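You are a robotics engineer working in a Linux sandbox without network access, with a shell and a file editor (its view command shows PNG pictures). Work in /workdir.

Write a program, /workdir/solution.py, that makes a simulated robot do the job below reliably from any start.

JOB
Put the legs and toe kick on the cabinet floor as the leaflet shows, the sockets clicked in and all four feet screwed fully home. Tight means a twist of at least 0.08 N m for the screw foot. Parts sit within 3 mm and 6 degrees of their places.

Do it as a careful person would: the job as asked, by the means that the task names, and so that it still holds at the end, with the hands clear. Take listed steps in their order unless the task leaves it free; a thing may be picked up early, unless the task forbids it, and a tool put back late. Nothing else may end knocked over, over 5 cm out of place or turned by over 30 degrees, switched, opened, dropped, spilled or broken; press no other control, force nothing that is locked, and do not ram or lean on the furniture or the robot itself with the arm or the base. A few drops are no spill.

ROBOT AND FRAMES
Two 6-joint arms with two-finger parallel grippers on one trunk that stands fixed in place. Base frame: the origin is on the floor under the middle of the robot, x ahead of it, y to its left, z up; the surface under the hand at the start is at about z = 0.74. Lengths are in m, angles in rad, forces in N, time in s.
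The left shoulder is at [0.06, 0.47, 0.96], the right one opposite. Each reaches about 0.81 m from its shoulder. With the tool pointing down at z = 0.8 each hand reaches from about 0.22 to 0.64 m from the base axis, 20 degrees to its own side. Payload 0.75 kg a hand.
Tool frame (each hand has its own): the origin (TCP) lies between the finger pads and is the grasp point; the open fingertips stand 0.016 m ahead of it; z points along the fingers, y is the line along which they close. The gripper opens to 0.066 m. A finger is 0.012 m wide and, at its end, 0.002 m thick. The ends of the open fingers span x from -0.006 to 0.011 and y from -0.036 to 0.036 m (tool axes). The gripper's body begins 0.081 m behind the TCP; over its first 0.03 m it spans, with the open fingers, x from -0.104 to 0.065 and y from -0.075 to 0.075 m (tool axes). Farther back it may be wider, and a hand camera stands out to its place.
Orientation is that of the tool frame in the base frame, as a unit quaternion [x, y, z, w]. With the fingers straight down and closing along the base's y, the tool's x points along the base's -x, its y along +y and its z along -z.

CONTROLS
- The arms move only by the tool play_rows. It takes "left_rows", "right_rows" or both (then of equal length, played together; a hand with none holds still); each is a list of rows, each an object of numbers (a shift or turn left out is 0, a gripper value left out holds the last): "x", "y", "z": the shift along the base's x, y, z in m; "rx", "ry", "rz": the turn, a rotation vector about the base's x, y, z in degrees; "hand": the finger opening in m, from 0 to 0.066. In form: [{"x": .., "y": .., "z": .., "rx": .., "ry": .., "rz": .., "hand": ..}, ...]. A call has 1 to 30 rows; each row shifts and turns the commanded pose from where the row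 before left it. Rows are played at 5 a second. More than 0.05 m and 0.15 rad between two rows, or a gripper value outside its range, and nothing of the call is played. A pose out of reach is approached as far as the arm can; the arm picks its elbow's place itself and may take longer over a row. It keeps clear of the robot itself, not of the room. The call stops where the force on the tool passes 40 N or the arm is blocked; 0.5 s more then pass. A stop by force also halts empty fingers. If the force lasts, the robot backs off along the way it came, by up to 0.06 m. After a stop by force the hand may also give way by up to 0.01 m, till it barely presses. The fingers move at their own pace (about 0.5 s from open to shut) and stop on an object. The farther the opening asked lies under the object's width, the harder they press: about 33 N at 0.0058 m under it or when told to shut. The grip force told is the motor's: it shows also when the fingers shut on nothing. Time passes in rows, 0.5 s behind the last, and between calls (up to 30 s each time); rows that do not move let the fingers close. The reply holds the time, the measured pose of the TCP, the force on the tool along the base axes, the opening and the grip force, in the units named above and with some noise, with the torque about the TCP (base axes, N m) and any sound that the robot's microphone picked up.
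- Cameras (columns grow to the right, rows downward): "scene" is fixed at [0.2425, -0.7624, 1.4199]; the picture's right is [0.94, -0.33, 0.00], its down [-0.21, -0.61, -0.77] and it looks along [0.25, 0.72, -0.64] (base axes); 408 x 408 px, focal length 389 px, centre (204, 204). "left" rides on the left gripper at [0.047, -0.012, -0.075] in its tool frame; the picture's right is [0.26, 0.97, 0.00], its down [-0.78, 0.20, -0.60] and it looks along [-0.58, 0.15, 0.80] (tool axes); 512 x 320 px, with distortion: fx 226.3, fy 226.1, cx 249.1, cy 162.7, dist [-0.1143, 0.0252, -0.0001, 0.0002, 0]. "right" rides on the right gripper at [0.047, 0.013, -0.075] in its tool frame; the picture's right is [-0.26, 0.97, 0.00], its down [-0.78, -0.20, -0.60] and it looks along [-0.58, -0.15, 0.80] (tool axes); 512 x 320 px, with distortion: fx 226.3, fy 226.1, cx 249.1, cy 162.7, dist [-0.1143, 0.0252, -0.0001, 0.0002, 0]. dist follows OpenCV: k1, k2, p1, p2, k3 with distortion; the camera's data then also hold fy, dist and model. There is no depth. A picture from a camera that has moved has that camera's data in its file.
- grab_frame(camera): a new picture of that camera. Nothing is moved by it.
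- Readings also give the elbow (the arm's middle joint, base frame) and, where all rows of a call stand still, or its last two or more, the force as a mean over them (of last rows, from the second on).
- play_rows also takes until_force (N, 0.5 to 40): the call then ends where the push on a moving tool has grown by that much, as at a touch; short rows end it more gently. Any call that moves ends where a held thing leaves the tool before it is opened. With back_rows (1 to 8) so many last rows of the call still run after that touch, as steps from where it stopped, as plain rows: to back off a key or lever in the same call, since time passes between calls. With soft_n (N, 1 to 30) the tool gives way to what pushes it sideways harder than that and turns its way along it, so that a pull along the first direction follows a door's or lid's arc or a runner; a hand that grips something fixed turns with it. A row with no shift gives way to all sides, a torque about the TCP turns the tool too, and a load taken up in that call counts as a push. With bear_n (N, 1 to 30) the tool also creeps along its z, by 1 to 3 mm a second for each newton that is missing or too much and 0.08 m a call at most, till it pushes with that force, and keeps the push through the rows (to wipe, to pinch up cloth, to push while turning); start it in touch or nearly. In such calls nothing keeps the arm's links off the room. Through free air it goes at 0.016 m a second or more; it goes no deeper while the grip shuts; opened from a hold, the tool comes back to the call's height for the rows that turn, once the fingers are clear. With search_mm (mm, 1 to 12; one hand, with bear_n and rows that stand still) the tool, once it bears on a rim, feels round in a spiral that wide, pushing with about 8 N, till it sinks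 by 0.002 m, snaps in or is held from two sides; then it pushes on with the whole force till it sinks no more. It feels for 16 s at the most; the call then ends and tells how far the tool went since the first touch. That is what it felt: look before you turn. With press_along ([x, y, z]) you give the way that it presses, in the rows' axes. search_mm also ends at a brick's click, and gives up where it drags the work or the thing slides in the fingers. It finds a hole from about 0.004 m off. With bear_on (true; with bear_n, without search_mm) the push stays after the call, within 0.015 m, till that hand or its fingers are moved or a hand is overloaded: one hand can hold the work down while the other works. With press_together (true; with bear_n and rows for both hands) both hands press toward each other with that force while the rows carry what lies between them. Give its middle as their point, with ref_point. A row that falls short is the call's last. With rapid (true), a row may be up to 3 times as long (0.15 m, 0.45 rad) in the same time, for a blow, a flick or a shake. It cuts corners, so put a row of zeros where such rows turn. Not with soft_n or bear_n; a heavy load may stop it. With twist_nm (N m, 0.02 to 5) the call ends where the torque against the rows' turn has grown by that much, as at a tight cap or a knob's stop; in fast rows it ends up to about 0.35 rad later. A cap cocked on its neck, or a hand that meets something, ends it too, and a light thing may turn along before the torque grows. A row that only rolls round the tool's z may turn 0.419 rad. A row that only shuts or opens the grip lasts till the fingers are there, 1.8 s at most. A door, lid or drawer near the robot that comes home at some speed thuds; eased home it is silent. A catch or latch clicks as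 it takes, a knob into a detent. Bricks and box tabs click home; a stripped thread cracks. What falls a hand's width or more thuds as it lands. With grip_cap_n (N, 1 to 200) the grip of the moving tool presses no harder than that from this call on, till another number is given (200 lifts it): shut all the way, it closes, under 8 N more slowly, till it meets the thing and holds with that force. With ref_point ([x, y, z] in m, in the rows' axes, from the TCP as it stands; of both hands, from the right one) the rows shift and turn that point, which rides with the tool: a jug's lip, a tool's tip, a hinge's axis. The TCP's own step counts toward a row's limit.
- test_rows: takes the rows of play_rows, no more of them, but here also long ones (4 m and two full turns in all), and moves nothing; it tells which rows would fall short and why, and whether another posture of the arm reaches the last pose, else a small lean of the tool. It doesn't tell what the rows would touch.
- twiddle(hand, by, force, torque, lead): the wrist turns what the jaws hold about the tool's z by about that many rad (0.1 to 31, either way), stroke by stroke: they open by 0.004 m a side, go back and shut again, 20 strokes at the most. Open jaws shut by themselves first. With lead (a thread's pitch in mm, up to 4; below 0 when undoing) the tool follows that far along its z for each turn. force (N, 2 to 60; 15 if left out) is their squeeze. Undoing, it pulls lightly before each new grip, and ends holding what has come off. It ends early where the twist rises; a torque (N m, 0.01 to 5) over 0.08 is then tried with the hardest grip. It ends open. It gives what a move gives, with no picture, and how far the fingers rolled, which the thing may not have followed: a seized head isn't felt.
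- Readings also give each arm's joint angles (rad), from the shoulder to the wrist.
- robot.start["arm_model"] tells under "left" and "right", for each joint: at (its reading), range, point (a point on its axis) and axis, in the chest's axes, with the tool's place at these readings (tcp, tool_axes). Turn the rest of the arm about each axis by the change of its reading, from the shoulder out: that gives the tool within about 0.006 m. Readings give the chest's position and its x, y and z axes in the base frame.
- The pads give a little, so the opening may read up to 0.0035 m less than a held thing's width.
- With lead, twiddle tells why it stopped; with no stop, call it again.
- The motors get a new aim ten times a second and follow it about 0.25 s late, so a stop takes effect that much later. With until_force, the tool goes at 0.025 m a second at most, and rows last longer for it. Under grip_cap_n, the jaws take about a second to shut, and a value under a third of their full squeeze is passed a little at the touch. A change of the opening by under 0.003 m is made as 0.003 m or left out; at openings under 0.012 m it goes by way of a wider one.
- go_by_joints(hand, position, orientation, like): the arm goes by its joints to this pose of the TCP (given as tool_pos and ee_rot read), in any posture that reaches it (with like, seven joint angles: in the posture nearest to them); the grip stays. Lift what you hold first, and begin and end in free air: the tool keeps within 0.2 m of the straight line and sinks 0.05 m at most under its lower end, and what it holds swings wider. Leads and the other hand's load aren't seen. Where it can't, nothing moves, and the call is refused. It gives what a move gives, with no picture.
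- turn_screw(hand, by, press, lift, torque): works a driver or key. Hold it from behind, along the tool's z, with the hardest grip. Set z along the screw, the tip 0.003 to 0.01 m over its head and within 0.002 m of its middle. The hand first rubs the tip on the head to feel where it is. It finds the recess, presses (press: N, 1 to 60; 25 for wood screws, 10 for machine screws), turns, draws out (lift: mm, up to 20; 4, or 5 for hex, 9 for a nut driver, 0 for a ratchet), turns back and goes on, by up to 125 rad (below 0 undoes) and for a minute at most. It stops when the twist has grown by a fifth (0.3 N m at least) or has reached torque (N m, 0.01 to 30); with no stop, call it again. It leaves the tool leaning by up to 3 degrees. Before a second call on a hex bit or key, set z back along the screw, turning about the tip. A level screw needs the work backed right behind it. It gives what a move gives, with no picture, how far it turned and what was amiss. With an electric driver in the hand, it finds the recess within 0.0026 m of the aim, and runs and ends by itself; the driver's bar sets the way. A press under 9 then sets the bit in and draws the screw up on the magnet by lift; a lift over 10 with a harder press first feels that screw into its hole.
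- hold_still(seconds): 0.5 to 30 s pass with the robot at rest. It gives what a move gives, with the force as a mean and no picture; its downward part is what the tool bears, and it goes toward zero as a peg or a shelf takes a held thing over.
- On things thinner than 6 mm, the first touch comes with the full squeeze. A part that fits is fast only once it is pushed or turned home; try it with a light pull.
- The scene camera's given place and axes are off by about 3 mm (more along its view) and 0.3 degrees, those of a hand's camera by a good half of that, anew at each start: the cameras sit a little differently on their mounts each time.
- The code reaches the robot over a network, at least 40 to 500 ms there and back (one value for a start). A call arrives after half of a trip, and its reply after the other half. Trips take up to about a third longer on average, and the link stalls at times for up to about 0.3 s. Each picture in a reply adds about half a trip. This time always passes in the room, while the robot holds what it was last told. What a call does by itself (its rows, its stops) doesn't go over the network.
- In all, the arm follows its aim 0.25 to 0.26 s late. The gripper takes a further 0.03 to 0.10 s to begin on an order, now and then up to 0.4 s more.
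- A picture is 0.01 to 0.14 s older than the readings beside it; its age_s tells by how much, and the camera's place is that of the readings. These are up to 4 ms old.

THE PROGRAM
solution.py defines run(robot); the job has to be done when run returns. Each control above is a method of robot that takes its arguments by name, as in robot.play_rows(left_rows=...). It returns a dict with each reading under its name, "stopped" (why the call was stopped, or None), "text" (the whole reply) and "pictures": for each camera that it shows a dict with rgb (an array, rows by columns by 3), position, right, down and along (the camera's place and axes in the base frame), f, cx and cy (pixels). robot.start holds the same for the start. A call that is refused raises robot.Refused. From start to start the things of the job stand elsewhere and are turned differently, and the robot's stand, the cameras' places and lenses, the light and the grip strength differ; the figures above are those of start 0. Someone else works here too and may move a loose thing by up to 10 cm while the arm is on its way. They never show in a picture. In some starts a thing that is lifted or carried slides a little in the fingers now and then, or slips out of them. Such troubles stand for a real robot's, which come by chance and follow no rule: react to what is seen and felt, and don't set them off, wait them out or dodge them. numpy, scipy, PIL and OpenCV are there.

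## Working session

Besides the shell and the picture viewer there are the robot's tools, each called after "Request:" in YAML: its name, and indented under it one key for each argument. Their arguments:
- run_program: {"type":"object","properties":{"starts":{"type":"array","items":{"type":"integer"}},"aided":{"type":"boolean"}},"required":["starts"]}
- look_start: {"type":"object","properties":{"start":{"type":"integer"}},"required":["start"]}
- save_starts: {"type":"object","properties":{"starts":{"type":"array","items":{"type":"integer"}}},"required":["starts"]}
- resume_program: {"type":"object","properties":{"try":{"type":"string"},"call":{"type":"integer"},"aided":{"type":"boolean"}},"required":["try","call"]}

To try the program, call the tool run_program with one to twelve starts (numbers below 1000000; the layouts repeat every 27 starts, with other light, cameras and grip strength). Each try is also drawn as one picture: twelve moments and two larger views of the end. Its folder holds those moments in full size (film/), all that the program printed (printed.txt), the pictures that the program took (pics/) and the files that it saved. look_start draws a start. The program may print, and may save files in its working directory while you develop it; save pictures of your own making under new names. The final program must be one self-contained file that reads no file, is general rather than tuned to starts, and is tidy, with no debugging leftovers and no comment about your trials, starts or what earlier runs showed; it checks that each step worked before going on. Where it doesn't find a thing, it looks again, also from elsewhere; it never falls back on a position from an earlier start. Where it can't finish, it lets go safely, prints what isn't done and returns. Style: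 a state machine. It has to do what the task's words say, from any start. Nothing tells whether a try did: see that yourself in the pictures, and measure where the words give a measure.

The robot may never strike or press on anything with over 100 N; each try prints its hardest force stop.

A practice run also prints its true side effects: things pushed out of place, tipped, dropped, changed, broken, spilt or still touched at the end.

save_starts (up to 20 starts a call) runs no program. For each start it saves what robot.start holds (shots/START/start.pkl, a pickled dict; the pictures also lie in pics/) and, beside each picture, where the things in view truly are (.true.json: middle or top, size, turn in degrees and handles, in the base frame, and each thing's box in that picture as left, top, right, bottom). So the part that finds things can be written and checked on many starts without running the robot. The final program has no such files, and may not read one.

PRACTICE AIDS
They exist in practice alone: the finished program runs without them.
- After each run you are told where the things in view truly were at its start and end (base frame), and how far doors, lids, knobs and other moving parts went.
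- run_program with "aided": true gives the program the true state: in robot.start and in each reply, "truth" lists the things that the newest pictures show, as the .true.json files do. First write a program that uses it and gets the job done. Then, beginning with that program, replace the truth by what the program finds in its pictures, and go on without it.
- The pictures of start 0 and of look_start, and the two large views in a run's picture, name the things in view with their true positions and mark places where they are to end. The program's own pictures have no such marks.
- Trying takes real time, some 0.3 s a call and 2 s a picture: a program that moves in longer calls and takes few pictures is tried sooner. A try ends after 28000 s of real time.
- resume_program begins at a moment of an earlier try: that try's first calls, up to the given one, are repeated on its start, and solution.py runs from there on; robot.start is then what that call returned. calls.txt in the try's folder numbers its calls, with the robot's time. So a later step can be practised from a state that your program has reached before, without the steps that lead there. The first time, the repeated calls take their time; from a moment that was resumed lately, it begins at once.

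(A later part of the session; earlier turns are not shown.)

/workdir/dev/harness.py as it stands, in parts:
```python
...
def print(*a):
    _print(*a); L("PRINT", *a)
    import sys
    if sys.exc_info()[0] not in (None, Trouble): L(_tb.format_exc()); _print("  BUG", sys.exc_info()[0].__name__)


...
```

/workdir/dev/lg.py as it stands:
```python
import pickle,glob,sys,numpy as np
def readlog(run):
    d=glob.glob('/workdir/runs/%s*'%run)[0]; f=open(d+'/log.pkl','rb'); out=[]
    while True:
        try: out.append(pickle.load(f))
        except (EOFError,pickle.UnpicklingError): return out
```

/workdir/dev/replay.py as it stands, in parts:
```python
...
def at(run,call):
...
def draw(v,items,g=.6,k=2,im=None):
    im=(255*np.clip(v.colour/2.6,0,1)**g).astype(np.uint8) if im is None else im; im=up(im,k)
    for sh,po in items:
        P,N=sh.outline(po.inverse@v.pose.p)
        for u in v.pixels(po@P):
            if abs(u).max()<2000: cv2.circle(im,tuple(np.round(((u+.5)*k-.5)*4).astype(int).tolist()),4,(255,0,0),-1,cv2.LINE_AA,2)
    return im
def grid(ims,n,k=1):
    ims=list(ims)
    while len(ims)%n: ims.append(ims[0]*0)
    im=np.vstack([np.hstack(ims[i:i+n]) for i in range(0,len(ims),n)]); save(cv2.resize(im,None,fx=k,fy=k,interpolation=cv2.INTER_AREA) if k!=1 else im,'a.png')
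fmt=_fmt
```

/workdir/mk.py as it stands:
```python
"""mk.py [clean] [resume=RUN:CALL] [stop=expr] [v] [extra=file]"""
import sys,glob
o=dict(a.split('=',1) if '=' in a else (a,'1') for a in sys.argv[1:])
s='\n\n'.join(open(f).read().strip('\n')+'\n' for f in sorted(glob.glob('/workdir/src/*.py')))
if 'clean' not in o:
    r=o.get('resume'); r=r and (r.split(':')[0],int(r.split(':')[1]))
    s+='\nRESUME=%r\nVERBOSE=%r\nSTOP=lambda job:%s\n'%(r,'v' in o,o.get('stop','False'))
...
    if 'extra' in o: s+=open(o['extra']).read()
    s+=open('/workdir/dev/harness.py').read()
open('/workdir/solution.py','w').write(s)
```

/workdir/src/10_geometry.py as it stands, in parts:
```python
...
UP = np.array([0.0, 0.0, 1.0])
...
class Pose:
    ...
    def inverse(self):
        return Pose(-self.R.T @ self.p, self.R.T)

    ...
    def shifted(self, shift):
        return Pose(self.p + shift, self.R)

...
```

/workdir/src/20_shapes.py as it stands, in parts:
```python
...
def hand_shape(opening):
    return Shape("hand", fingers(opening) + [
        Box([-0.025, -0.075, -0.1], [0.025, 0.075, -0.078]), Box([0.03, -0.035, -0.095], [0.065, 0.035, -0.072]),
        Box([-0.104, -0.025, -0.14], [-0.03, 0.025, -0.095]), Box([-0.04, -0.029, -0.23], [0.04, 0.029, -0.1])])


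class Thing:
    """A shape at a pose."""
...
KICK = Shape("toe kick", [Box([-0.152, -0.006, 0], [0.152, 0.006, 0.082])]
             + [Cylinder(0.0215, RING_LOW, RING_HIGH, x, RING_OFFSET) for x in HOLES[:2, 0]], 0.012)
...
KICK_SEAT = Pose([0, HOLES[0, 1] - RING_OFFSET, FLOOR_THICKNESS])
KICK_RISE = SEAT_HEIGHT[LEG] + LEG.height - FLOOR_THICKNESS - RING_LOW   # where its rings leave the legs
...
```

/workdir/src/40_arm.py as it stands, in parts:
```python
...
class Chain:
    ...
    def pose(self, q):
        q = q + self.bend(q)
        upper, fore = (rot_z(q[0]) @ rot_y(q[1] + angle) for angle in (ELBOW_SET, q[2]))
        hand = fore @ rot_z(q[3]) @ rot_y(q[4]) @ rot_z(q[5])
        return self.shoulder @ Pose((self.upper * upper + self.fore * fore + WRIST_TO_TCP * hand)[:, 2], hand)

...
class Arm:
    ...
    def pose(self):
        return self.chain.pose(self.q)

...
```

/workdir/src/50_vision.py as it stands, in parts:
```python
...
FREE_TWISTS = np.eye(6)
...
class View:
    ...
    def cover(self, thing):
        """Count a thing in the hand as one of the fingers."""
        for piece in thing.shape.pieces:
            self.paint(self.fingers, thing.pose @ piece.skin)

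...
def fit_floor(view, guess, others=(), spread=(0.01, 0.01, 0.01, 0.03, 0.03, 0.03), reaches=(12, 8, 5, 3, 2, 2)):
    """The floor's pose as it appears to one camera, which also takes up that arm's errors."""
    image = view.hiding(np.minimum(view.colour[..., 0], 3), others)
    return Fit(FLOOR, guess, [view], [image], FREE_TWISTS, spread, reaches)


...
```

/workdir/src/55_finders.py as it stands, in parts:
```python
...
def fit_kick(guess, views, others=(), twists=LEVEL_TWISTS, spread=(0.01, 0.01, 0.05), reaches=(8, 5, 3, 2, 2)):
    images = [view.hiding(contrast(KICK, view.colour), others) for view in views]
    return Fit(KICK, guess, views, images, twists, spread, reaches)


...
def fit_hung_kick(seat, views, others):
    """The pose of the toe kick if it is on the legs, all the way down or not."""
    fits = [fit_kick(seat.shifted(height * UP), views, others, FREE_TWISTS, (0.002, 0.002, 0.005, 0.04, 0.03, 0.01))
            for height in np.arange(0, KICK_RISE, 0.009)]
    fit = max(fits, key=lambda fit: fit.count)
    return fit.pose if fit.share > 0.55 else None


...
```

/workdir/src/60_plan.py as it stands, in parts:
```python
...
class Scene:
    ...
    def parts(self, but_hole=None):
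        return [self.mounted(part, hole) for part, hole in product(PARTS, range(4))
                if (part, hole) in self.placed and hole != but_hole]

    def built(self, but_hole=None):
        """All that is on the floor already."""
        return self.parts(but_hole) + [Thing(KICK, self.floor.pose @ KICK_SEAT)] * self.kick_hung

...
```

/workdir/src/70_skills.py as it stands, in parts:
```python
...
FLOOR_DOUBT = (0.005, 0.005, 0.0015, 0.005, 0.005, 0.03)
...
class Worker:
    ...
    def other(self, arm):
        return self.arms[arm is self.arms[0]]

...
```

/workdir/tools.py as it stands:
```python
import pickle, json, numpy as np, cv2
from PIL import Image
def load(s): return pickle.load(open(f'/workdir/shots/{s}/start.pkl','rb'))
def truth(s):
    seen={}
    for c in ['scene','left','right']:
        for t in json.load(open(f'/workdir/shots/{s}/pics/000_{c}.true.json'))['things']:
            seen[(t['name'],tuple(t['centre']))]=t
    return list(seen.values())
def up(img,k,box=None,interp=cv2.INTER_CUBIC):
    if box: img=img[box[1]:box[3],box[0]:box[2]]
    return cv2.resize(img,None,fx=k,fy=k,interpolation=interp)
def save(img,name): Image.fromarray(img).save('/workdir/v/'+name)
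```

```bash
cd /workdir && cat src/50_vision.py src/55_finders.py; cat dev/harness.py; cat dev/s.sh; python mk.py v "stop=job.troubles>5"
```

```text
# ---------------------------------------------------------------- seeing

MAT_SPOTS = lattice(np.arange(0.27, 0.75, 0.012), np.arange(-0.56, 0.56, 0.012), [TABLE])
FREE_TWISTS = np.eye(6)
LEVEL_TWISTS = FREE_TWISTS[[0, 1, 5]]


def ramp(value, low, high):
    return np.clip((value - low) / (high - low), 0, 1)


def sample(image, pixels):
    """Values of an image between its pixels; NaN outside of it."""
    where = np.clip(pixels, -9, 9999).astype(np.float32).reshape(-1, 1, 2)
    parts = [cv2.remap(image, where[i:i + 30000], None, cv2.INTER_LINEAR, borderValue=(np.nan,) * 4)
             for i in range(0, len(where), 30000)]
    return np.concatenate(parts or [np.zeros(0)]).reshape(pixels.shape[:-1] + image.shape[2:])


class View:
    """A hand camera's picture, its colours taken relative to those of the table's mat."""

    def __init__(self, arm, picture):
        self.arm = arm
        self.q = arm.ideal.solve(camera_pose(picture) @ arm.mount.inverse)
        self.focal = np.array([picture["f"], picture["fy"]])
        self.centre = np.array([picture["cx"], picture["cy"]]) - 0.5
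        self.distortion = picture["dist"][:2]
        self.colour = cv2.GaussianBlur(picture["rgb"].astype(np.float32), (0, 0), 0.7)
        self.update()
        self.fingers = np.zeros(self.colour.shape[:2], np.uint8)
        for piece in fingers(arm.opening):
            self.paint(self.fingers, self.tool @ piece.skin)
        self.colour /= self.mat_colour()

    def update(self):
        self.tool = self.arm.chain.pose(self.q)
        self.pose = self.tool @ self.arm.camera_on(self.arm.chain)

    def mat_colour(self):
        """The mat is the least red of the bright things on the table; its hue is steady for a camera."""
        spots = sample(self.hiding(self.colour), self.pixels(MAT_SPOTS)) + 0.01
        spots = spots[~np.isnan(spots[:, 0])]
        if self.arm.mat is None:
            spots = spots[spots[:, 1] > 0.35 * np.percentile(spots[:, 1], 85)]
            redness = spots[:, 0] / spots[:, 1]
            self.arm.mat = np.median(spots[redness < np.percentile(redness, 8) + 0.05], 0)
        spots = spots / self.arm.mat
        spots = spots[(abs(spots / spots[:, 1:2] - 1).max(1) < 0.04) & (spots[:, 1] > 0.6)]
        return self.arm.mat * (np.median(spots, 0) if len(spots) > 15 else 1)

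    def bent(self, flat):
        square = (flat ** 2).sum(-1, keepdims=True)
        return flat * (1 + self.distortion[0] * square + self.distortion[1] * square ** 2) * self.focal + self.centre

    def flat(self, points):
        local = self.pose.inverse @ points
        return local[..., :2] / np.maximum(local[..., 2:], 1e-3)

    def pixels(self, points):
        return self.bent(self.flat(points))

    def paint(self, mask, points):
        """Fill in the convex hull of some points."""
        points = points[(points - self.pose.p) @ self.pose.R[:, 2] > 0.004]
        if len(points) > 2:
            hull = cv2.convexHull(self.flat(points).astype(np.float32))[:, 0]
            rim = np.linspace(hull, np.roll(hull, -1, 0), 12, axis=1).reshape(-1, 2)
            cv2.fillPoly(mask, [np.clip(self.bent(rim), -5000, 5000).round().astype(np.int32)], 1)

    def cover(self, thing):
        """Count a thing in the hand as one of the fingers."""
        for piece in thing.shape.pieces:
            self.paint(self.fingers, thing.pose @ piece.skin)

    def hiding(self, image, things=()):
        """The image with NaN where the fingers or these things are."""
        mask = self.fingers.copy()
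        for thing in things:
            for piece in thing.shape.pieces:
                self.paint(mask, thing.pose @ piece.skin)
        image = image.astype(np.float32)
        image[cv2.dilate(mask, np.ones((7, 7), np.uint8)) > 0] = np.nan
        return image


def find_edges(view, image, points, normals, reach):
    """Search across predicted edge points for the steepest outward fall of an image.

    Returns the offsets in pixels, how sure each one is (0 to 1, NaN if hidden) and pixels per metre.
    """
    pixels = view.pixels(points)
    direction = (view.pixels(points + 1e-4 * normals) - pixels) / 1e-4
    offsets = np.arange(-reach - 1, reach + 1.1, 0.5)
    profile = sample(image, pixels[:, None] + offsets[:, None] * unit(direction)[:, None])
    fall, offsets = profile[:, :-2] - profile[:, 2:], offsets[1:-1]
    if fall.ndim == 3:
        fall = length(fall)
    hidden = np.isnan(fall[:, len(offsets) // 2])
    peaks = (fall[:, 1:-1] >= fall[:, :-2]) & (fall[:, 1:-1] > fall[:, 2:])
    merit = np.where(peaks, fall[:, 1:-1], 0) * np.exp(-0.5 * (offsets[1:-1] / reach) ** 2)
    rows, best = np.arange(len(points)), merit.argmax(1)
    before, peak, after = (np.nan_to_num(fall[rows, best + i]) for i in range(3))
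    found = offsets[best + 1] + np.clip(0.25 * (before - after) / np.minimum(before - 2 * peak + after, -1e-9), -1, 1)
    sure = ramp(peak, 0.015, 0.06) * peaks[rows, best]
    return found, np.where(hidden, np.nan, sure), np.maximum(length(direction), 1)


class Fit:
    """Moves a shape along some twists until its outline lies on the edges in the pictures.

    pose is the result, information its inverse covariance from the pictures alone, count the
    number of outline points that were found and share their part of all that were in sight.
    """

    def __init__(self, shape, pose, views, images, twists, spread, reaches):
        self.pose, moved, prior = pose, np.zeros(len(twists)), np.diag(1 / np.square(spread))
        for reach in reaches:
            slopes, offsets, sure = self.measure(shape, views, images, reach)
            slopes, weights, step = slopes @ twists.T, sure, 0 * moved
            for width in max(reach / 4, 0.4) * np.array([3, 2, 1, 1]):
                weights = sure / (width ** 2 + (offsets - slopes @ step) ** 2)
                self.information = slopes.T @ (slopes * weights[:, None])
                step = np.linalg.solve(self.information + prior, slopes.T @ (weights * offsets) - prior @ moved)
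            self.pose, moved = self.pose.nudged(step @ twists), moved + step
        self.count = sure[abs(offsets - slopes @ step) < 1].sum()
        self.share = self.count / max(len(sure), 1)

    def measure(self, shape, views, images, reach):
        found = []
        for view, image in zip(views, images):
            points, normals = shape.outline(self.pose.inverse @ view.pose.p)
            points, normals = self.pose @ points, normals @ self.pose.R.T
            blur = max(shape.ribs * view.focal[0] / length(self.pose @ (shape.height * UP) - view.pose.p), 1)
            offsets, sure, scale = find_edges(view, image, points, normals, round(reach * blur ** 0.7))
            slopes = np.c_[normals, np.cross(points - self.pose.p, normals)] * scale[:, None]
            found.append(np.c_[slopes / blur, offsets / blur, sure][~np.isnan(sure)])
        found = np.vstack(found)
        return found[:, :6], found[:, 6], found[:, 7]


def mean_seen(values, least=1):
    """Mean over the first axis of the values that are not NaN; NaN if there are too few."""
    seen = (~np.isnan(values)).sum(0)
    return np.where(seen >= least, np.nansum(values, 0) / np.maximum(seen, 1), np.nan)


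def woodiness(colour):
    return ramp(colour[..., 0], 1.5, 1.8) * ramp(colour[..., 0] / (colour[..., 2] + 0.01), 1.15, 1.3)


def matness(colour):
    green = colour[..., 1:2] + 0.01
    return ramp(-abs(colour / green - 1).max(-1), -0.1, -0.05) * ramp(green[..., 0], 0.4, 0.55)


def spot_table(views):
    """A box for the table, whose edges are those of its mat."""
    xs, ys = np.arange(0.15, 0.6, 0.003), np.arange(-0.7, 0.7, 0.003)
    spots = lattice(xs, ys, [TABLE])
    mat = mean_seen(np.array([sample(v.hiding(matness(v.colour)), v.pixels(spots)) for v in views])).reshape(len(xs), -1)
    rows = mean_seen(mat.T[abs(ys) < 0.5]) > 0.3
    columns = mean_seen(mat[rows]) > 0.6
    if not columns.any():
        raise Trouble("the table is not seen")
    return Box([xs[rows].min(), ys[columns].min(), 0], [1, ys[columns].max(), 2])


def spot_floor(views):
    """Rough pose of the floor, by matching its shape to the wood seen from above."""
    cell = 0.004
    xs, ys = np.arange(0.1, 0.8, cell), np.arange(-0.5, 0.5, cell)
    spots = lattice(xs, ys, [TABLE + FLOOR_THICKNESS])
    wood = mean_seen(np.array([sample(v.hiding(woodiness(v.colour)), v.pixels(spots)) for v in views]))
    wood = np.nan_to_num(2 * wood - 1).reshape(len(xs), len(ys)).astype(np.float32)
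    near = lattice(*[np.arange(-54, 55) * cell] * 2, [0])
    best = (-np.inf, None)
    for yaw in np.radians(np.arange(0, 360, 3)):
        local = near @ rot_z(yaw)
        beyond = (abs(local) - FLOOR_HALF)[:, :2].max(1)
        pattern = np.select([length(local[:, None] - HOLES).min(1) < HOLE_RADIUS, beyond < -0.02, beyond < 0, beyond < 0.02],
                            [-1, 0.3, 1, -1]).reshape(109, 109)
        score = cv2.filter2D(wood, -1, pattern.astype(np.float32), borderType=cv2.BORDER_CONSTANT)
        if score.max() > best[0]:
            best = (score.max(), upright(*spots[score.argmax(), :2], yaw=yaw))
    return best[1]


def fit_floor(view, guess, others=(), spread=(0.01, 0.01, 0.01, 0.03, 0.03, 0.03), reaches=(12, 8, 5, 3, 2, 2)):
    """The floor's pose as it appears to one camera, which also takes up that arm's errors."""
    image = view.hiding(np.minimum(view.colour[..., 0], 3), others)
    return Fit(FLOOR, guess, [view], [image], FREE_TWISTS, spread, reaches)


def calibrate(arms, sightings, floor):
    """Give the arms the errors that best explain (view, floor fit) pairs; returns the floor's pose."""
    jitter = np.diag(np.repeat([0.0003, 0.0012], 3) ** 2)
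    records = [(view, view.pose.inverse @ fit.pose,
                np.linalg.cholesky(np.linalg.inv(4 * np.linalg.inv(fit.information) + jitter)).T) for view, fit in sightings]

    def unpack(values):
        errors = values[3:].reshape(len(arms), -1) * ERROR_SPREAD
        return floor.nudged(0.01 * values[:3] @ LEVEL_TWISTS), {a: Chain(a.side, e) for a, e in zip(arms, errors)}

    def misfit(values):
        pose, chains = unpack(values)
        misses = [weight @ pose.way_to(chains[v.arm].pose(v.q) @ v.arm.camera_on(chains[v.arm]) @ seen)
                  for v, seen, weight in records]
        return np.r_[values[3:], np.concatenate([miss / (1 + miss @ miss / 50) ** 0.25 for miss in misses])]

    start = np.concatenate([np.zeros(3)] + [arm.chain.errors / ERROR_SPREAD for arm in arms])
    floor, chains = unpack(least_squares(misfit, start, ftol=1e-4, max_nfev=8).x)
    for arm in arms:
        arm.chain = chains[arm]
    return floor


def likeness(shape, colour):
    """How much each pixel looks like that shape's material, from 0 to 1."""
    green = colour[..., 1] + 0.01
    red, blue = colour[..., 0] / green, colour[..., 2] / green
    if shape is KICK:
        return ramp(red, 1.16, 1.24) * ramp(-blue, -0.95, -0.89) * ramp(-green, -1.5, -1.3)
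    if shape is FOOT:
        return ramp(blue, 1.025, 1.075) * ramp(green, 0.55, 0.7) * ramp(-green, -1.75, -1.5)
    return ramp(-green, -0.68, -0.52)


def contrast(shape, colour):
    """An image that falls where the shape's outline is crossed outward."""
    if shape is KICK:
        return colour * [1, 1, 1.5]
    if shape is FOOT:
        return 4 * (colour @ [-0.25, -0.45, 1]) / np.sqrt(np.maximum(colour[..., 1], 0.3))
    return -colour.mean(-1)


def part_scores(shape, views, others, spots):
    """For each spot, how well the pictures show the part standing there."""
    inside = np.vstack([piece.middle + circle(8) * (piece.radius - 0.003) + z * UP for piece in shape.pieces
                        if piece.radius > 0.015 for z in np.array([-1, 1]) * (piece.half - 0.002)])
    widest = max(shape.pieces, key=lambda piece: piece.radius)
    levels = widest.middle + np.linspace(-0.8, 0.8, 3)[:, None] * widest.half * UP
    images = [view.hiding(likeness(shape, view.colour), others) for view in views]
    middle = mean_seen(np.array([sample(image, view.pixels(spots + widest.middle)) for view, image in zip(views, images)]))
    likely, scores, weights = spots[middle > 0.4], [], []
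    for view, image in zip(views, images):
        aside = unit(np.cross(UP, likely - view.pose.p))[:, None] * (widest.radius + 0.005)
        outside = np.concatenate([levels + aside, levels - aside], 1)
        within, beyond = (sample(image, view.pixels(likely[:, None] + probes)).T for probes in (inside, outside))
        scores.append(mean_seen(within, len(inside) * 0.6) ** 2 - 0.7 * mean_seen(beyond, 2))
        weights.append(1 / length(likely - view.pose.p) ** 2)
    result = np.zeros(len(spots))
    weights = np.where(np.isnan(scores), 0, weights)
    result[middle > 0.4] = np.nansum(weights * scores, 0) / (weights.sum(0) + 1)
    return result


def fit_part(shape, guess, views, others=(), spread=(0.005, 0.005, 0.001), reaches=(5, 3, 2)):
    images = [view.hiding(contrast(shape, view.colour), others) for view in views]
    return Fit(shape, guess, views, images, FREE_TWISTS[:3], spread, reaches)


def spot_parts(shape, views, others, spots, count, least=0.45):
    """Up to count parts of one kind that stand at any of these spots."""
    scores, found = part_scores(shape, views, others, spots), []
    while len(found) < count and scores.max() > least:
        best = spots[scores.argmax()]
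        fit = fit_part(shape, Pose(best), views, others)
        if fit.share > 0.38:
            found.append(Thing(shape, fit.pose))
        scores[length(spots - best) < 0.035] = 0
    return found


def fit_kick(guess, views, others=(), twists=LEVEL_TWISTS, spread=(0.01, 0.01, 0.05), reaches=(8, 5, 3, 2, 2)):
    images = [view.hiding(contrast(KICK, view.colour), others) for view in views]
    return Fit(KICK, guess, views, images, twists, spread, reaches)


def fit_held_kick(views, tool, guess, others):
    """The carried toe kick, which may have swung between the pads."""
    fits = [fit_kick(tool @ Pose([0, 0, 0], rot_y(swing)) @ tool.inverse @ guess, views, others, FREE_TWISTS,
                     (0.004, 0.004, 0.004, 0.03, 0.03, 0.02)) for swing in (0, 0.08, -0.08, 0.16, -0.16)]
    return max(fits, key=lambda fit: fit.count)


def fit_hung_kick(seat, views, others):
    """The pose of the toe kick if it is on the legs, all the way down or not."""
    fits = [fit_kick(seat.shifted(height * UP), views, others, FREE_TWISTS, (0.002, 0.002, 0.005, 0.04, 0.03, 0.01))
            for height in np.arange(0, KICK_RISE, 0.009)]
    fit = max(fits, key=lambda fit: fit.count)
    return fit.pose if fit.share > 0.55 else None


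def spot_kick(views, others=()):
    """Rough pose of the standing toe kick: a thin brown wall, with white rings on one side."""
    cell = 0.004
    xs, ys = np.arange(0.2, 0.8, cell), np.arange(-0.62, 0.62, cell)
    spots = lattice(xs, ys, [TABLE])
    brown = []
    for view in views:
        image = view.hiding(likeness(KICK, view.colour), others)
        brown.append(np.min([sample(image, view.pixels(spots + z * UP)) for z in (0.03, 0.078)], 0))
    brown = np.nan_to_num(mean_seen(np.array(brown)) ** 2).reshape(len(xs), len(ys)).astype(np.float32)
    near = lattice(*[np.arange(-45, 46) * cell] * 2, [0])
    best = (-np.inf, None)
    for yaw in np.radians(np.arange(0, 180, 2)):
        beyond = (abs(near @ rot_z(yaw)) - KICK.pieces[0].half)[:, :2].max(1)
        pattern = np.select([beyond < 0, beyond < 0.016], [1, -0.2]).reshape(91, 91) / (beyond < 0).sum()
        score = cv2.filter2D(brown, -1, pattern.astype(np.float32), borderType=cv2.BORDER_CONSTANT)
        if score.max() > best[0]:
            best = (score.max(), upright(*spots[score.argmax()], yaw=yaw))
    rims = np.vstack([[x, RING_OFFSET, RING_HIGH] + 0.0195 * circle(16) for x in HOLES[:2, 0]])

    def whiteness(pose):
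        colours = np.vstack([sample(view.hiding(view.colour, others), view.pixels(pose @ rims)) for view in views])
        return np.nansum(ramp(colours[:, 2], 1.2, 1.6))

    fits = [fit_kick(best[1] @ Pose([0, 0, 0], rot_z(turn)), views, others) for turn in (0, np.pi)]
    fit = max(fits, key=lambda fit: whiteness(fit.pose))
    return fit.pose if fit.share > 0.5 and whiteness(fit.pose) > 10 else None


def fit_carried(view, carried):
    """Where a part sits between the pads, in the tool frame; it may have slid or turned there."""
    x, y, z = view.tool.R.T
    image = view.hiding(contrast(carried.shape, view.colour))
    axis, best = carried.pose.R[:, 2], None
    centred = Pose(carried.pose.p * [1, 0, 1], matrix_of(np.cross(axis, axis * [1, 0, 1])) @ carried.pose.R)
    for slide, turn in product((0, 0.006, 0.012, -0.006), (0, 0.15, -0.15, 0.3, -0.3)):
        guess = view.tool @ Pose([0, 0, slide], rot_y(turn)) @ centred
        twists = np.array([[*axis, 0, 0, 0] for axis in (x, y, z)]
                          + [[*np.cross(axis, guess.p - view.tool.p), *axis] for axis in (x, y)])
        fit = Fit(carried.shape, guess, [view], [image], twists, (0.002, 0.001, 0.002, 0.01, 0.03), (10, 6, 4, 2, 2))
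        if best is None or fit.share > best.share + 0.05:
            best = fit
        if best.share > 0.75:
            break
    return view.tool.inverse @ best.pose if best.share > 0.35 else None




# ================================================================ development harness
import pickle as _pk, time as _time, os as _os, traceback as _tb
np.set_printoptions(precision=1, suppress=True, linewidth=200)
_SH = {"cabinet floor": FLOOR, "socket": SOCKET, "leg": LEG, "foot": FOOT, "toe kick": KICK}
_TN = {"socket": "leg socket", "leg": "cabinet leg", "foot": "screw foot", "toe kick": "toe kick", "cabinet floor": "cabinet floor"}
_LOG = open("log.txt", "w")
_print = print
_depth = [0]


def L(*a):
    _print("  " * _depth[0] + " ".join(str(x) for x in a), file=_LOG, flush=True)


def print(*a):
    _print(*a); L("PRINT", *a)
    import sys
    if sys.exc_info()[0] not in (None, Trouble): L(_tb.format_exc()); _print("  BUG", sys.exc_info()[0].__name__)


class Proxy:
    def __init__(s, robot, n=0):
        s.r, s.start, s.Refused, s.n, s.truth, s.clock = robot, robot.start, robot.Refused, n, robot.start.get("truth"), 0
        s.f = open("log.pkl", "wb"); _pk.dump(("start", n, {}, dict(robot.start)), s.f)

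    def __getattr__(s, name):
        def call(**k):
            try:
                rep = getattr(s.r, name)(**k)
            except s.Refused as e:
                L("REFUSED", name, e); raise
            s.n += 1; s.clock = rep.get("clock", s.clock)
            if rep.get("truth"): s.truth = rep["truth"]
            _pk.dump((name, s.n, k, dict(rep)), s.f); s.f.flush()
            extra = [l for l in rep["text"].split("\n") if "heard" in l or "short" in l or "reach" in l]
            if name != "grab_frame":
                a = "left" if "left_rows" in k or k.get("hand") == "left" else "right"
                rows = k.get(a + "_rows", [])
                if VERBOSE or rep["stopped"] or extra:
                    L("#%d t%.0f" % (s.n, s.clock), a[0], len(rows), {x: y for x, y in k.items() if "rows" not in x and name == "play_rows"} or "", "p", np.array(rep[a + "_tool_pos"]) * 1e3,
                      "F", np.array(rep.get(a + "_mean force", rep[a + "_contact_force"])), "M", np.array(rep[a + "_moment"]) * 100,
                      "o%.1f" % (rep[a + "_opening"] * 1e3), rep["stopped"] or "", *extra)
            else:
                s.pic = s.n
            return rep
        return call


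def _P(p): return None if p is None else (p.p, p.R)
def _T(t): return None if t is None else (t.shape.name, _P(t.pose))
def _t(d): return None if d is None else Thing(_SH[d[0]], Pose(*d[1]))


def export(job):
    sc = job.scene
    return dict(state=job.state.name, table=sc.table and (sc.table.middle-sc.table.half,sc.table.middle+sc.table.half), origin=job.origin and [_P(p) for p in job.origin], floor=_T(sc.floor), kick=_T(sc.kick), rack=sc.rack and _P(sc.rack.pose), loose=[_T(t) for t in sc.loose],
                placed=[(p.name, h) for p, h in sc.placed], tight=set(sc.tight), hung=sc.kick_hung, down=sc.kick_down, turned=list(sc.turned),
                arms=[dict(errors=a.chain.errors, mat=a.mat, carried=_T(a.carried), q=a.q, opening=a.opening, mount=_P(a.mount), aim=a.aim, lead=a.lead, adrift=a.adrift) for a in job.arms])


def restore(job, d):
    sc = job.scene; sc.table = Box(*(d.get("table") or ([.25,-.6,0],[1,.6,2]))); job.origin = d.get("origin") and tuple(p and Pose(*p) for p in d["origin"])
    job.state = State[d["state"]]; sc.floor, sc.kick, sc.loose = _t(d["floor"]), _t(d["kick"]), [_t(t) for t in d["loose"]]
    sc.rack = d["rack"] and Thing(Shape("rack", [Box([0, -0.16, 0], [0.09, 0.16, 0.03])]), Pose(*d["rack"]))
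    sc.placed = {(_SH[n], h) for n, h in d["placed"]}; sc.tight = set(d.get("tight", ())); sc.kick_hung = d["hung"]; sc.kick_down = d.get("down", d["hung"]); sc.turned = d.get("turned", [0.0] * 4)
    for a, e in zip(job.arms, d["arms"]):
        a.chain = Chain(a.side, e["errors"]); a.mat, a.carried, a.q, a.opening, a.mount, a.aim, a.lead = e["mat"], _t(e["carried"]), e["q"], e["opening"], Pose(*e["mount"]), e["aim"], e["lead"]; a.adrift = e.get("adrift", True)


def _fmt(x):
    if isinstance(x, Arm): return x.name[0].upper()
    if isinstance(x, Thing): return "%s@%s" % (x.shape.name, _fmt(x.pose))
    if isinstance(x, Pose): return "<%s y%.1f l%.1f>" % (x.p * 1e3, np.degrees(x.yaw), np.degrees(min(x.lean, np.pi - x.lean)))
    if isinstance(x, Shape): return x.name
    if isinstance(x, Fit): return "%s share %.2f n %d" % (_fmt(x.pose), x.share, x.count)
    if isinstance(x, View): return "view"
    if isinstance(x, np.ndarray): return str(x * 1e3)
    if isinstance(x, (list, tuple)): return "[%d]" % len(x) if len(x) > 4 else "[" + ",".join(map(_fmt, x)) + "]"
    if isinstance(x, float): return '%.1f' % (x * 1e3)
    return str(x)


def _traced(owner, name, quiet=False):
    get, put = (owner.__getitem__, owner.__setitem__) if isinstance(owner, dict) else (lambda n: getattr(owner, n), lambda n, v: setattr(owner, n, v))
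    try: f = get(name)
    except (KeyError, AttributeError): return

    def g(*a, **k):
        if not quiet: L(">", name, *[_fmt(x) for x in a if not isinstance(x, Worker)], "#%d" % _PX.n)
        _depth[0] += 1
        try:
            r = f(*a, **k)
        finally:
            _depth[0] -= 1
        if r is not None or quiet: L("  =" if not quiet else "=" + name + "#%d" % _PX.n, _fmt(r))
        return r
    put(name, g)


for _n in TRACED: _traced(Job, _n)
for _n in QUIET: _traced(globals(), _n, True); _traced(Arm, _n, True)


def run(robot):
    global _PX
    d = None
    if RESUME:
        n, d = [c for c in _pk.load(open("/workdir/runs/%s/ck.pkl" % RESUME[0], "rb")) if c[0] == RESUME[1]][-1]
        if "pictures" not in robot.start or len(robot.start["pictures"]) < 3:
            robot.start["pictures"] = load_start(RESUME[0])["pictures"]
    _PX = Proxy(robot, RESUME[1] if RESUME else 0)
    job, cks, t0 = Job(_PX), [], _time.process_time()
    if d: restore(job, d)
    while job.state is not State.DONE:
        cks.append((_PX.n, export(job))); _pk.dump(cks, open("ck.pkl", "wb"))
        L("STEP", job.state.name, "call", _PX.n, "t%.0f cpu%.0f" % (_PX.clock, _time.process_time() - t0))
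        if STOP(job): break
        try:
            job.step()
        except Exception:
            L(_tb.format_exc()); raise
    L("END call", _PX.n, "t%.0f cpu%.0f" % (_PX.clock, _time.process_time() - t0))
    _print("troubles", job.troubles, "calls", _PX.n)


def load_start(name):
    return _pk.load(open("/workdir/runs/%s/log.pkl" % name, "rb"))[3]
#!/bin/bash
# short log
grep "STEP\|PRINT\|^> \|stopped\|END\|REFUSED\|Error" /workdir/runs/$1*/log.txt | cut -c1-${2:-150}
```

Request:
run_program:
  starts: [26,24,0]
  aided: true

```text
start 26: the program ran to its end; ended at 1207 s after 494 calls; force stops 0; side effects: none; picture: runs/039_start26/film.png
truly, at the start (base frame, m): cabinet floor middle [0.406, -0.077, 0.749], turned -92.0 degrees; cabinet leg middle [0.312, 0.144, 0.782], turned 88.0 degrees; cabinet leg middle [0.371, 0.175, 0.782], turned 11.0 degrees; cabinet leg middle [0.613, -0.278, 0.782], turned -2.0 degrees; cabinet leg middle [0.535, -0.371, 0.782], turned 112.0 degrees; toe kick middle [0.639, 0.01, 0.781], turned 87.0 degrees; leg socket middle [0.464, 0.178, 0.76], turned 96.0 degrees; leg socket middle [0.372, 0.297, 0.76], turned -151.0 degrees; leg socket middle [0.724, 0.242, 0.76], turned 17.0 degrees; leg socket middle [0.536, 0.298, 0.76], turned 68.0 degrees; screw foot middle [0.398, -0.535, 0.757], turned 13.0 degrees; screw foot middle [0.407, -0.399, 0.757], turned -15.0 degrees; screw foot middle [0.486, -0.3, 0.757], turned -72.0 degrees; screw foot middle [0.345, -0.29, 0.757], turned -146.0 degrees
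truly, at the end (base frame, m): cabinet floor middle [0.338, -0.062, 0.749], turned -80.0 degrees; cabinet leg middle [0.269, 0.038, 0.806], turned 31.0 degrees; cabinet leg middle [0.397, 0.061, 0.806], turned -56.0 degrees; cabinet leg middle [0.308, -0.178, 0.806], turned 45.0 degrees; cabinet leg middle [0.436, -0.156, 0.806], turned -129.0 degrees; toe kick middle [0.278, -0.071, 0.799], turned -80.0 degrees; leg socket middle [0.27, 0.037, 0.768], turned 81.0 degrees; leg socket middle [0.308, -0.179, 0.768], turned -173.0 degrees; leg socket middle [0.398, 0.06, 0.768], turned 30.0 degrees; leg socket middle [0.436, -0.156, 0.768], turned 102.0 degrees; screw foot middle [0.398, -0.535, 0.757], turned 13.0 degrees; screw foot middle [0.407, -0.399, 0.757], turned -15.0 degrees; screw foot middle [0.486, -0.3, 0.757], turned -72.0 degrees; screw foot middle [0.345, -0.29, 0.757], turned -146.0 degrees
SOCKETS: the socket is not where it was
FEET: can't multiply sequence by non-int of type 'numpy.bool'
  BUG TypeError
RECOVER: can't multiply sequence by non-int of type 'numpy.bool'
  BUG TypeError
RECOVER: can't multiply sequence by non-int of type 'numpy.bool'
  BUG TypeError
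RECOVER: can't multiply sequence by non-int of type 'numpy.bool'
  BUG TypeError
RECOVER: can't multiply sequence by non-int of type 'numpy.bool'
  BUG TypeError
troubles 6 calls 494

start 24: the program ran to its end; ended at 1060 s after 499 calls; force stops 0; side effects: none; picture: runs/039_start24/film.png
truly, at the start (base frame, m): cabinet floor middle [0.413, -0.007, 0.749], turned -86.0 degrees; cabinet leg middle [0.529, 0.286, 0.782], turned 62.0 degrees; cabinet leg middle [0.688, 0.039, 0.782], turned -141.0 degrees; cabinet leg middle [0.489, -0.337, 0.782], turned 41.0 degrees; cabinet leg middle [0.585, -0.349, 0.782], turned 115.0 degrees; toe kick middle [0.621, -0.03, 0.781], turned -90.0 degrees; leg socket middle [0.548, 0.367, 0.76], turned -142.0 degrees; leg socket middle [0.357, 0.217, 0.76], turned -57.0 degrees; leg socket middle [0.374, 0.418, 0.76], turned 45.0 degrees; leg socket middle [0.322, 0.326, 0.76], turned -83.0 degrees; screw foot middle [0.337, -0.359, 0.757], turned 91.0 degrees; screw foot middle [0.559, -0.229, 0.757], turned 16.0 degrees; screw foot middle [0.463, -0.446, 0.757], turned 96.0 degrees; screw foot middle [0.426, -0.23, 0.757], turned 107.0 degrees
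truly, at the end (base frame, m): cabinet floor middle [0.362, -0.005, 0.749], turned -88.0 degrees; cabinet leg middle [0.437, 0.109, 0.806], turned -35.0 degrees; cabinet leg middle [0.307, 0.103, 0.806], turned -68.0 degrees; cabinet leg middle [0.446, -0.111, 0.806], turned 142.0 degrees; cabinet leg middle [0.317, -0.116, 0.806], turned 171.0 degrees; toe kick middle [0.302, -0.006, 0.799], turned -87.0 degrees; leg socket middle [0.437, 0.108, 0.768], turned 172.0 degrees; leg socket middle [0.307, 0.103, 0.768], turned -97.0 degrees; leg socket middle [0.446, -0.111, 0.768], turned 47.0 degrees; leg socket middle [0.316, -0.117, 0.768], turned -113.0 degrees; screw foot middle [0.337, -0.359, 0.757], turned 91.0 degrees; screw foot middle [0.505, -0.251, 0.757], turned 17.0 degrees; screw foot middle [0.463, -0.446, 0.757], turned 96.0 degrees; screw foot middle [0.426, -0.23, 0.757], turned 107.0 degrees
SOCKETS: the socket is not where it was
FEET: can't multiply sequence by non-int of type 'numpy.bool'
  BUG TypeError
RECOVER: can't multiply sequence by non-int of type 'numpy.bool'
  BUG TypeError
RECOVER: can't multiply sequence by non-int of type 'numpy.bool'
  BUG TypeError
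RECOVER: can't multiply sequence by non-int of type 'numpy.bool'
  BUG TypeError
RECOVER: can't multiply sequence by non-int of type 'numpy.bool'
  BUG TypeError
troubles 6 calls 499

start 0: the program ran to its end; ended at 1209 s after 519 calls; force stops 5, the hardest at 40 N; side effects: none; picture: runs/039_start0/film.png
truly, at the start (base frame, m): cabinet floor middle [0.408, 0.037, 0.749], turned -101.0 degrees; cabinet leg middle [0.629, 0.429, 0.782], turned -72.0 degrees; cabinet leg middle [0.47, 0.452, 0.782], turned -34.0 degrees; cabinet leg middle [0.721, -0.28, 0.782], turned -111.0 degrees; cabinet leg middle [0.453, -0.429, 0.782], turned 62.0 degrees; toe kick middle [0.617, 0.027, 0.781], turned 88.0 degrees; leg socket middle [0.403, 0.329, 0.76], turned 139.0 degrees; leg socket middle [0.627, 0.292, 0.76], turned 30.0 degrees; leg socket middle [0.302, 0.388, 0.76], turned -102.0 degrees; leg socket middle [0.511, 0.27, 0.76], turned -166.0 degrees; screw foot middle [0.532, -0.268, 0.757], turned -169.0 degrees; screw foot middle [0.332, -0.361, 0.757], turned -41.0 degrees; screw foot middle [0.413, -0.222, 0.757], turned -118.0 degrees; screw foot middle [0.329, -0.244, 0.757], turned -93.0 degrees
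truly, at the end (base frame, m): cabinet floor middle [0.371, 0.016, 0.749], turned -95.0 degrees; cabinet leg middle [0.46, 0.119, 0.806], turned 162.0 degrees; cabinet leg middle [0.331, 0.129, 0.806], turned -103.0 degrees; cabinet leg middle [0.313, -0.09, 0.806], turned -69.0 degrees; cabinet leg middle [0.443, -0.101, 0.806], turned 168.0 degrees; toe kick middle [0.311, 0.021, 0.799], turned -95.0 degrees; leg socket middle [0.313, -0.09, 0.768], turned 98.0 degrees; leg socket middle [0.442, -0.101, 0.768], turned 36.0 degrees; leg socket middle [0.46, 0.119, 0.768], turned 156.0 degrees; leg socket middle [0.331, 0.129, 0.768], turned 150.0 degrees; screw foot middle [0.532, -0.268, 0.757], turned -169.0 degrees; screw foot middle [0.332, -0.361, 0.757], turned -41.0 degrees; screw foot middle [0.413, -0.222, 0.757], turned -118.0 degrees; screw foot middle [0.329, -0.244, 0.757], turned -93.0 degrees
KICK: can't multiply sequence by non-int of type 'numpy.bool'
  BUG TypeError
RECOVER: can't multiply sequence by non-int of type 'numpy.bool'
  BUG TypeError
RECOVER: can't multiply sequence by non-int of type 'numpy.bool'
  BUG TypeError
RECOVER: can't multiply sequence by non-int of type 'numpy.bool'
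  BUG TypeError
RECOVER: can't multiply sequence by non-int of type 'numpy.bool'
  BUG TypeError
RECOVER: can't multiply sequence by non-int of type 'numpy.bool'
  BUG TypeError
troubles 6 calls 519
```

```bash
cd /workdir && cat mk.py; for s in 26 24 0; do grep -n "check_kick" -A14 runs/039_start$s/log.txt | grep -v "^.*#[0-9]* t" | head -14 | cut -c1-200; done; dev/s.sh 039_start0 | tail -40
```

```text
"""mk.py [clean] [resume=RUN:CALL] [stop=expr] [v] [extra=file]"""
import sys,glob
o=dict(a.split('=',1) if '=' in a else (a,'1') for a in sys.argv[1:])
s='\n\n'.join(open(f).read().strip('\n')+'\n' for f in sorted(glob.glob('/workdir/src/*.py')))
if 'clean' not in o:
    r=o.get('resume'); r=r and (r.split(':')[0],int(r.split(':')[1]))
    s+='\nRESUME=%r\nVERBOSE=%r\nSTOP=lambda job:%s\n'%(r,'v' in o,o.get('stop','False'))
    s+='TRACED="pick set_down insert push_home check_seated screw stroke lead_floor slide_kick pick_kick stand_kick hang_kick watch_kick check_kick is_home take_stock read_scene approach".split()\n'
    s+='QUIET="fit_floor fit_carried fit_part fit_held_kick fit_hung_kick spot_kick settle lower".split()\n'
    if 'extra' in o: s+=open(o['extra']).read()
    s+=open('/workdir/dev/harness.py').read()
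open('/workdir/solution.py','w').write(s)
664:> check_kick #481
666-  =fit_floor#483 <[342.4 -66.1 740. ] y-80.3 l0.1> share 0.95 n 110
669-  =fit_floor#486 <[341.9 -65.8 740.9] y-80.5 l0.2> share 0.92 n 171
670-  =fit_hung_kick#486 <[256.4 -80.4 758. ] y-80.2 l0.7>
671-STEP FEET call 486 t1198 cpu20
672-PRINT FEET: can't multiply sequence by non-int of type 'numpy.bool'
673-Traceback (most recent call last):
674-  File "solution.py", line 1839, in step
675-    self.state = handler()
676-                 ~~~~~~~^^
677-  File "solution.py", line 1888, in on_feet
678-    self.work_on(FOOT)
673:> check_kick #486
675-  =fit_floor#488 <[368.7  -4.5 740.4] y-87.6 l0.1> share 0.97 n 122
678-  =fit_floor#491 <[370.1  -4.6 740.1] y-87.5 l0.0> share 0.99 n 177
679-  =fit_hung_kick#491 <[283.1  -8.3 757.8] y-87.4 l0.2>
680-STEP FEET call 491 t1054 cpu19
681-PRINT FEET: can't multiply sequence by non-int of type 'numpy.bool'
682-Traceback (most recent call last):
683-  File "solution.py", line 1839, in step
684-    self.state = handler()
685-                 ~~~~~~~^^
686-  File "solution.py", line 1888, in on_feet
687-    self.work_on(FOOT)
693:> check_kick #503
696-  =fit_floor#506 <[372.5  13.5 740.5] y-95.0 l0.1> share 0.97 n 112
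699-  =fit_floor#509 <[372.   13.8 740.1] y-95.0 l0.1> share 0.97 n 158
700-  =fit_hung_kick#509 <[280.6  15.7 767. ] y-95.4 l2.5>
701-STEP KICK call 509 t1197 cpu19
702-PRINT KICK: can't multiply sequence by non-int of type 'numpy.bool'
703-Traceback (most recent call last):
704-  File "solution.py", line 1839, in step
705-    self.state = handler()
706-                 ~~~~~~~^^
707-  File "solution.py", line 1874, in on_kick
> pick R leg@<[ 719.8 -285.   738.7] y0.0 l0.0> <[ 719.8 -285.   808.7] y-164.5 l35.0> #371
> set_down R <[300. -10. 828.] y-117.5 l35.0> <[300. -10. 758.] y0.0 l0.0> #384
STEP LEGS call 393 t921 cpu14
> pick R leg@<[300. -10. 758.] y0.0 l0.0> <[300. -10. 828.] y-117.5 l0.0> #393
> insert R 1 #400
STEP KICK call 419 t968 cpu14
> slide_kick R <[-147.     0.    68.3] y-169.9 l34.5> <[-147.    0.   70.] y180.0 l30.0> [34] #419
STEP KICK call 434 t1009 cpu16
> pick_kick R <[ 0.   0.  69.9] y-178.2 l20.6> <[ 0.   0.  69.9] y-178.2 l20.6> #434
> stand_kick R <[ 580. -300.  740.] y90.0 l0.0> #443
STEP KICK call 454 t1058 cpu17
> pick_kick R <[ 0.  0. 70.] y-0.0 l0.0> <[ 0.  0. 70.] y-0.0 l0.0> #454
> hang_kick R #465
STEP KICK call 503 t1179 cpu18
> check_kick #503
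STEP KICK call 509 t1197 cpu19
PRINT KICK: can't multiply sequence by non-int of type 'numpy.bool'
TypeError: can't multiply sequence by non-int of type 'numpy.bool'
STEP RECOVER call 509 t1197 cpu19
> take_stock #511
PRINT RECOVER: can't multiply sequence by non-int of type 'numpy.bool'
TypeError: can't multiply sequence by non-int of type 'numpy.bool'
STEP RECOVER call 511 t1200 cpu19
> take_stock #513
PRINT RECOVER: can't multiply sequence by non-int of type 'numpy.bool'
TypeError: can't multiply sequence by non-int of type 'numpy.bool'
STEP RECOVER call 513 t1202 cpu19
> take_stock #515
PRINT RECOVER: can't multiply sequence by non-int of type 'numpy.bool'
TypeError: can't multiply sequence by non-int of type 'numpy.bool'
STEP RECOVER call 515 t1204 cpu19
> take_stock #517
PRINT RECOVER: can't multiply sequence by non-int of type 'numpy.bool'
TypeError: can't multiply sequence by non-int of type 'numpy.bool'
STEP RECOVER call 517 t1206 cpu19
> take_stock #519
PRINT RECOVER: can't multiply sequence by non-int of type 'numpy.bool'
TypeError: can't multiply sequence by non-int of type 'numpy.bool'
STEP RECOVER call 519 t1209 cpu19
END call 519 t1209 cpu19
```

```bash
cd /workdir && cat dev/replay.py; sed -n 693,701p runs/039_start0/log.txt | cut -c1-200
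```

```text
"""helpers: job,view = at(RUN, call) rebuilds the scene of the last checkpoint before a call and the view taken at that call"""
import sys,glob,pickle,os,numpy as np,cv2
sys.path[:0]=['/workdir/dev','/workdir']
from lg import readlog
from tools import *
np.set_printoptions(precision=1,suppress=True,linewidth=190)
exec(compile(''.join(open(f).read()+'\n' for f in sorted(glob.glob('/workdir/src/*.py'))),'src','exec'))
_h=open('/workdir/dev/harness.py').read()
exec(_h[_h.index('_SH = '):_h.index('_LOG =')]); exec(_h[_h.index('def _P('):_h.index('def _traced')])
_logs={}
def logof(run):
    if run not in _logs: _logs[run]=readlog(run)
    return _logs[run]
def startof(run):
    s=dict(logof(run)[0][3])
    if len(s.get('pictures',{}))<3: s['pictures']=load(int(glob.glob('/workdir/runs/%s*'%run)[0].split('start')[-1]))['pictures']
    return s
def at(run,call):
    d=glob.glob('/workdir/runs/%s*'%run)[0]; n0,ck=[c for c in pickle.load(open(d+'/ck.pkl','rb')) if c[0]<call][-1]
    class R: start=startof(run)
    job=Job(R); restore(job,ck); view=None
    for name,n,k,r in logof(run)[1:]:
        if n<=n0 or n>call: continue
        if name=='grab_frame':
            if k['camera']!='scene':
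                view=View(job.arms[k['camera']=='right'],r['pictures'][k['camera']]); view.truth=r.get('truth'); view.n=n
        else:
            job.arms['right_rows' in k or k.get('hand')=='right'].note(r)
    return job,view
def draw(v,items,g=.6,k=2,im=None):
    im=(255*np.clip(v.colour/2.6,0,1)**g).astype(np.uint8) if im is None else im; im=up(im,k)
    for sh,po in items:
        P,N=sh.outline(po.inverse@v.pose.p)
        for u in v.pixels(po@P):
            if abs(u).max()<2000: cv2.circle(im,tuple(np.round(((u+.5)*k-.5)*4).astype(int).tolist()),4,(255,0,0),-1,cv2.LINE_AA,2)
    return im
def grid(ims,n,k=1):
    ims=list(ims)
    while len(ims)%n: ims.append(ims[0]*0)
    im=np.vstack([np.hstack(ims[i:i+n]) for i in range(0,len(ims),n)]); save(cv2.resize(im,None,fx=k,fy=k,interpolation=cv2.INTER_AREA) if k!=1 else im,'a.png')
fmt=_fmt
> check_kick #503
  #504 t1186 r 30  p [ 299.  -418.5 1021.4] F [8.7 2.1 0.2] M [ 16. -36.   1.] o66.1 
  #505 t1187 r 1  p [ 298.8 -418.6 1021.6] F [10.7  2.4  4. ] M [7. 1. 3.] o66.1 
  =fit_floor#506 <[372.5  13.5 740.5] y-95.0 l0.1> share 0.97 n 112
  #507 t1195 l 30  p [219.9 248.1 977.8] F [10.4 -7.5  3.1] M [ 22.  36. -10.] o66.1 
  #508 t1197 l 6  p [213.3 250.2 974.6] F [11.6 -6.8  2.1] M [ 21.  33. -13.] o66.1 
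  =fit_floor#509 <[372.   13.8 740.1] y-95.0 l0.1> share 0.97 n 158
  =fit_hung_kick#509 <[280.6  15.7 767. ] y-95.4 l2.5>
STEP KICK call 509 t1197 cpu19
```

```bash
cd /workdir && cat > /tmp/a.py <<'E'
exec(open('/workdir/dev/replay.py').read())
run='039_start0'
vs=[]
for c in (506,509):
    job,v=at(run,c); sc=job.scene
    v.cover(Thing(hand_shape(KICK.grip_width), job.other(v.arm).pose))
    fl=fit_floor(v,sc.floor.pose,sc.built()+sc.loose,FLOOR_DOUBT); v.pose=sc.floor.pose@fl.pose.inverse@v.pose; vs.append(v)
seat=sc.floor.pose@KICK_SEAT
print(fmt(seat))
for h in np.arange(0,KICK_RISE,.009):
    f=fit_kick(seat.shifted(h*UP),vs,sc.parts(),FREE_TWISTS,(0.002, 0.002, 0.005, 0.04, 0.03, 0.01)); print(h,fmt(f))
p=fit_hung_kick(seat,vs,sc.parts())
grid([draw(v,[(KICK,q)],k=2) for q in (seat,p) for v in vs],2,.75)
E
python /tmp/a.py
```

```text
<[286.   21.2 758. ] y-95.0 l0.0>
0.0 <[289.1  22.7 751.2] y-94.4 l2.0> share 0.64 n 161
0.009 <[280.6  15.7 767. ] y-95.4 l2.5> share 0.71 n 165
0.018 <[279.9  20.5 776.9] y-95.9 l5.1> share 0.64 n 144
0.026999999999999996 <[285.2  19.9 781.6] y-94.2 l3.6> share 0.63 n 131
0.036 <[287.   19.7 785.7] y-93.2 l2.5> share 0.62 n 141
0.045 <[284.5  20.7 805.3] y-95.7 l3.1> share 0.28 n 84
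```

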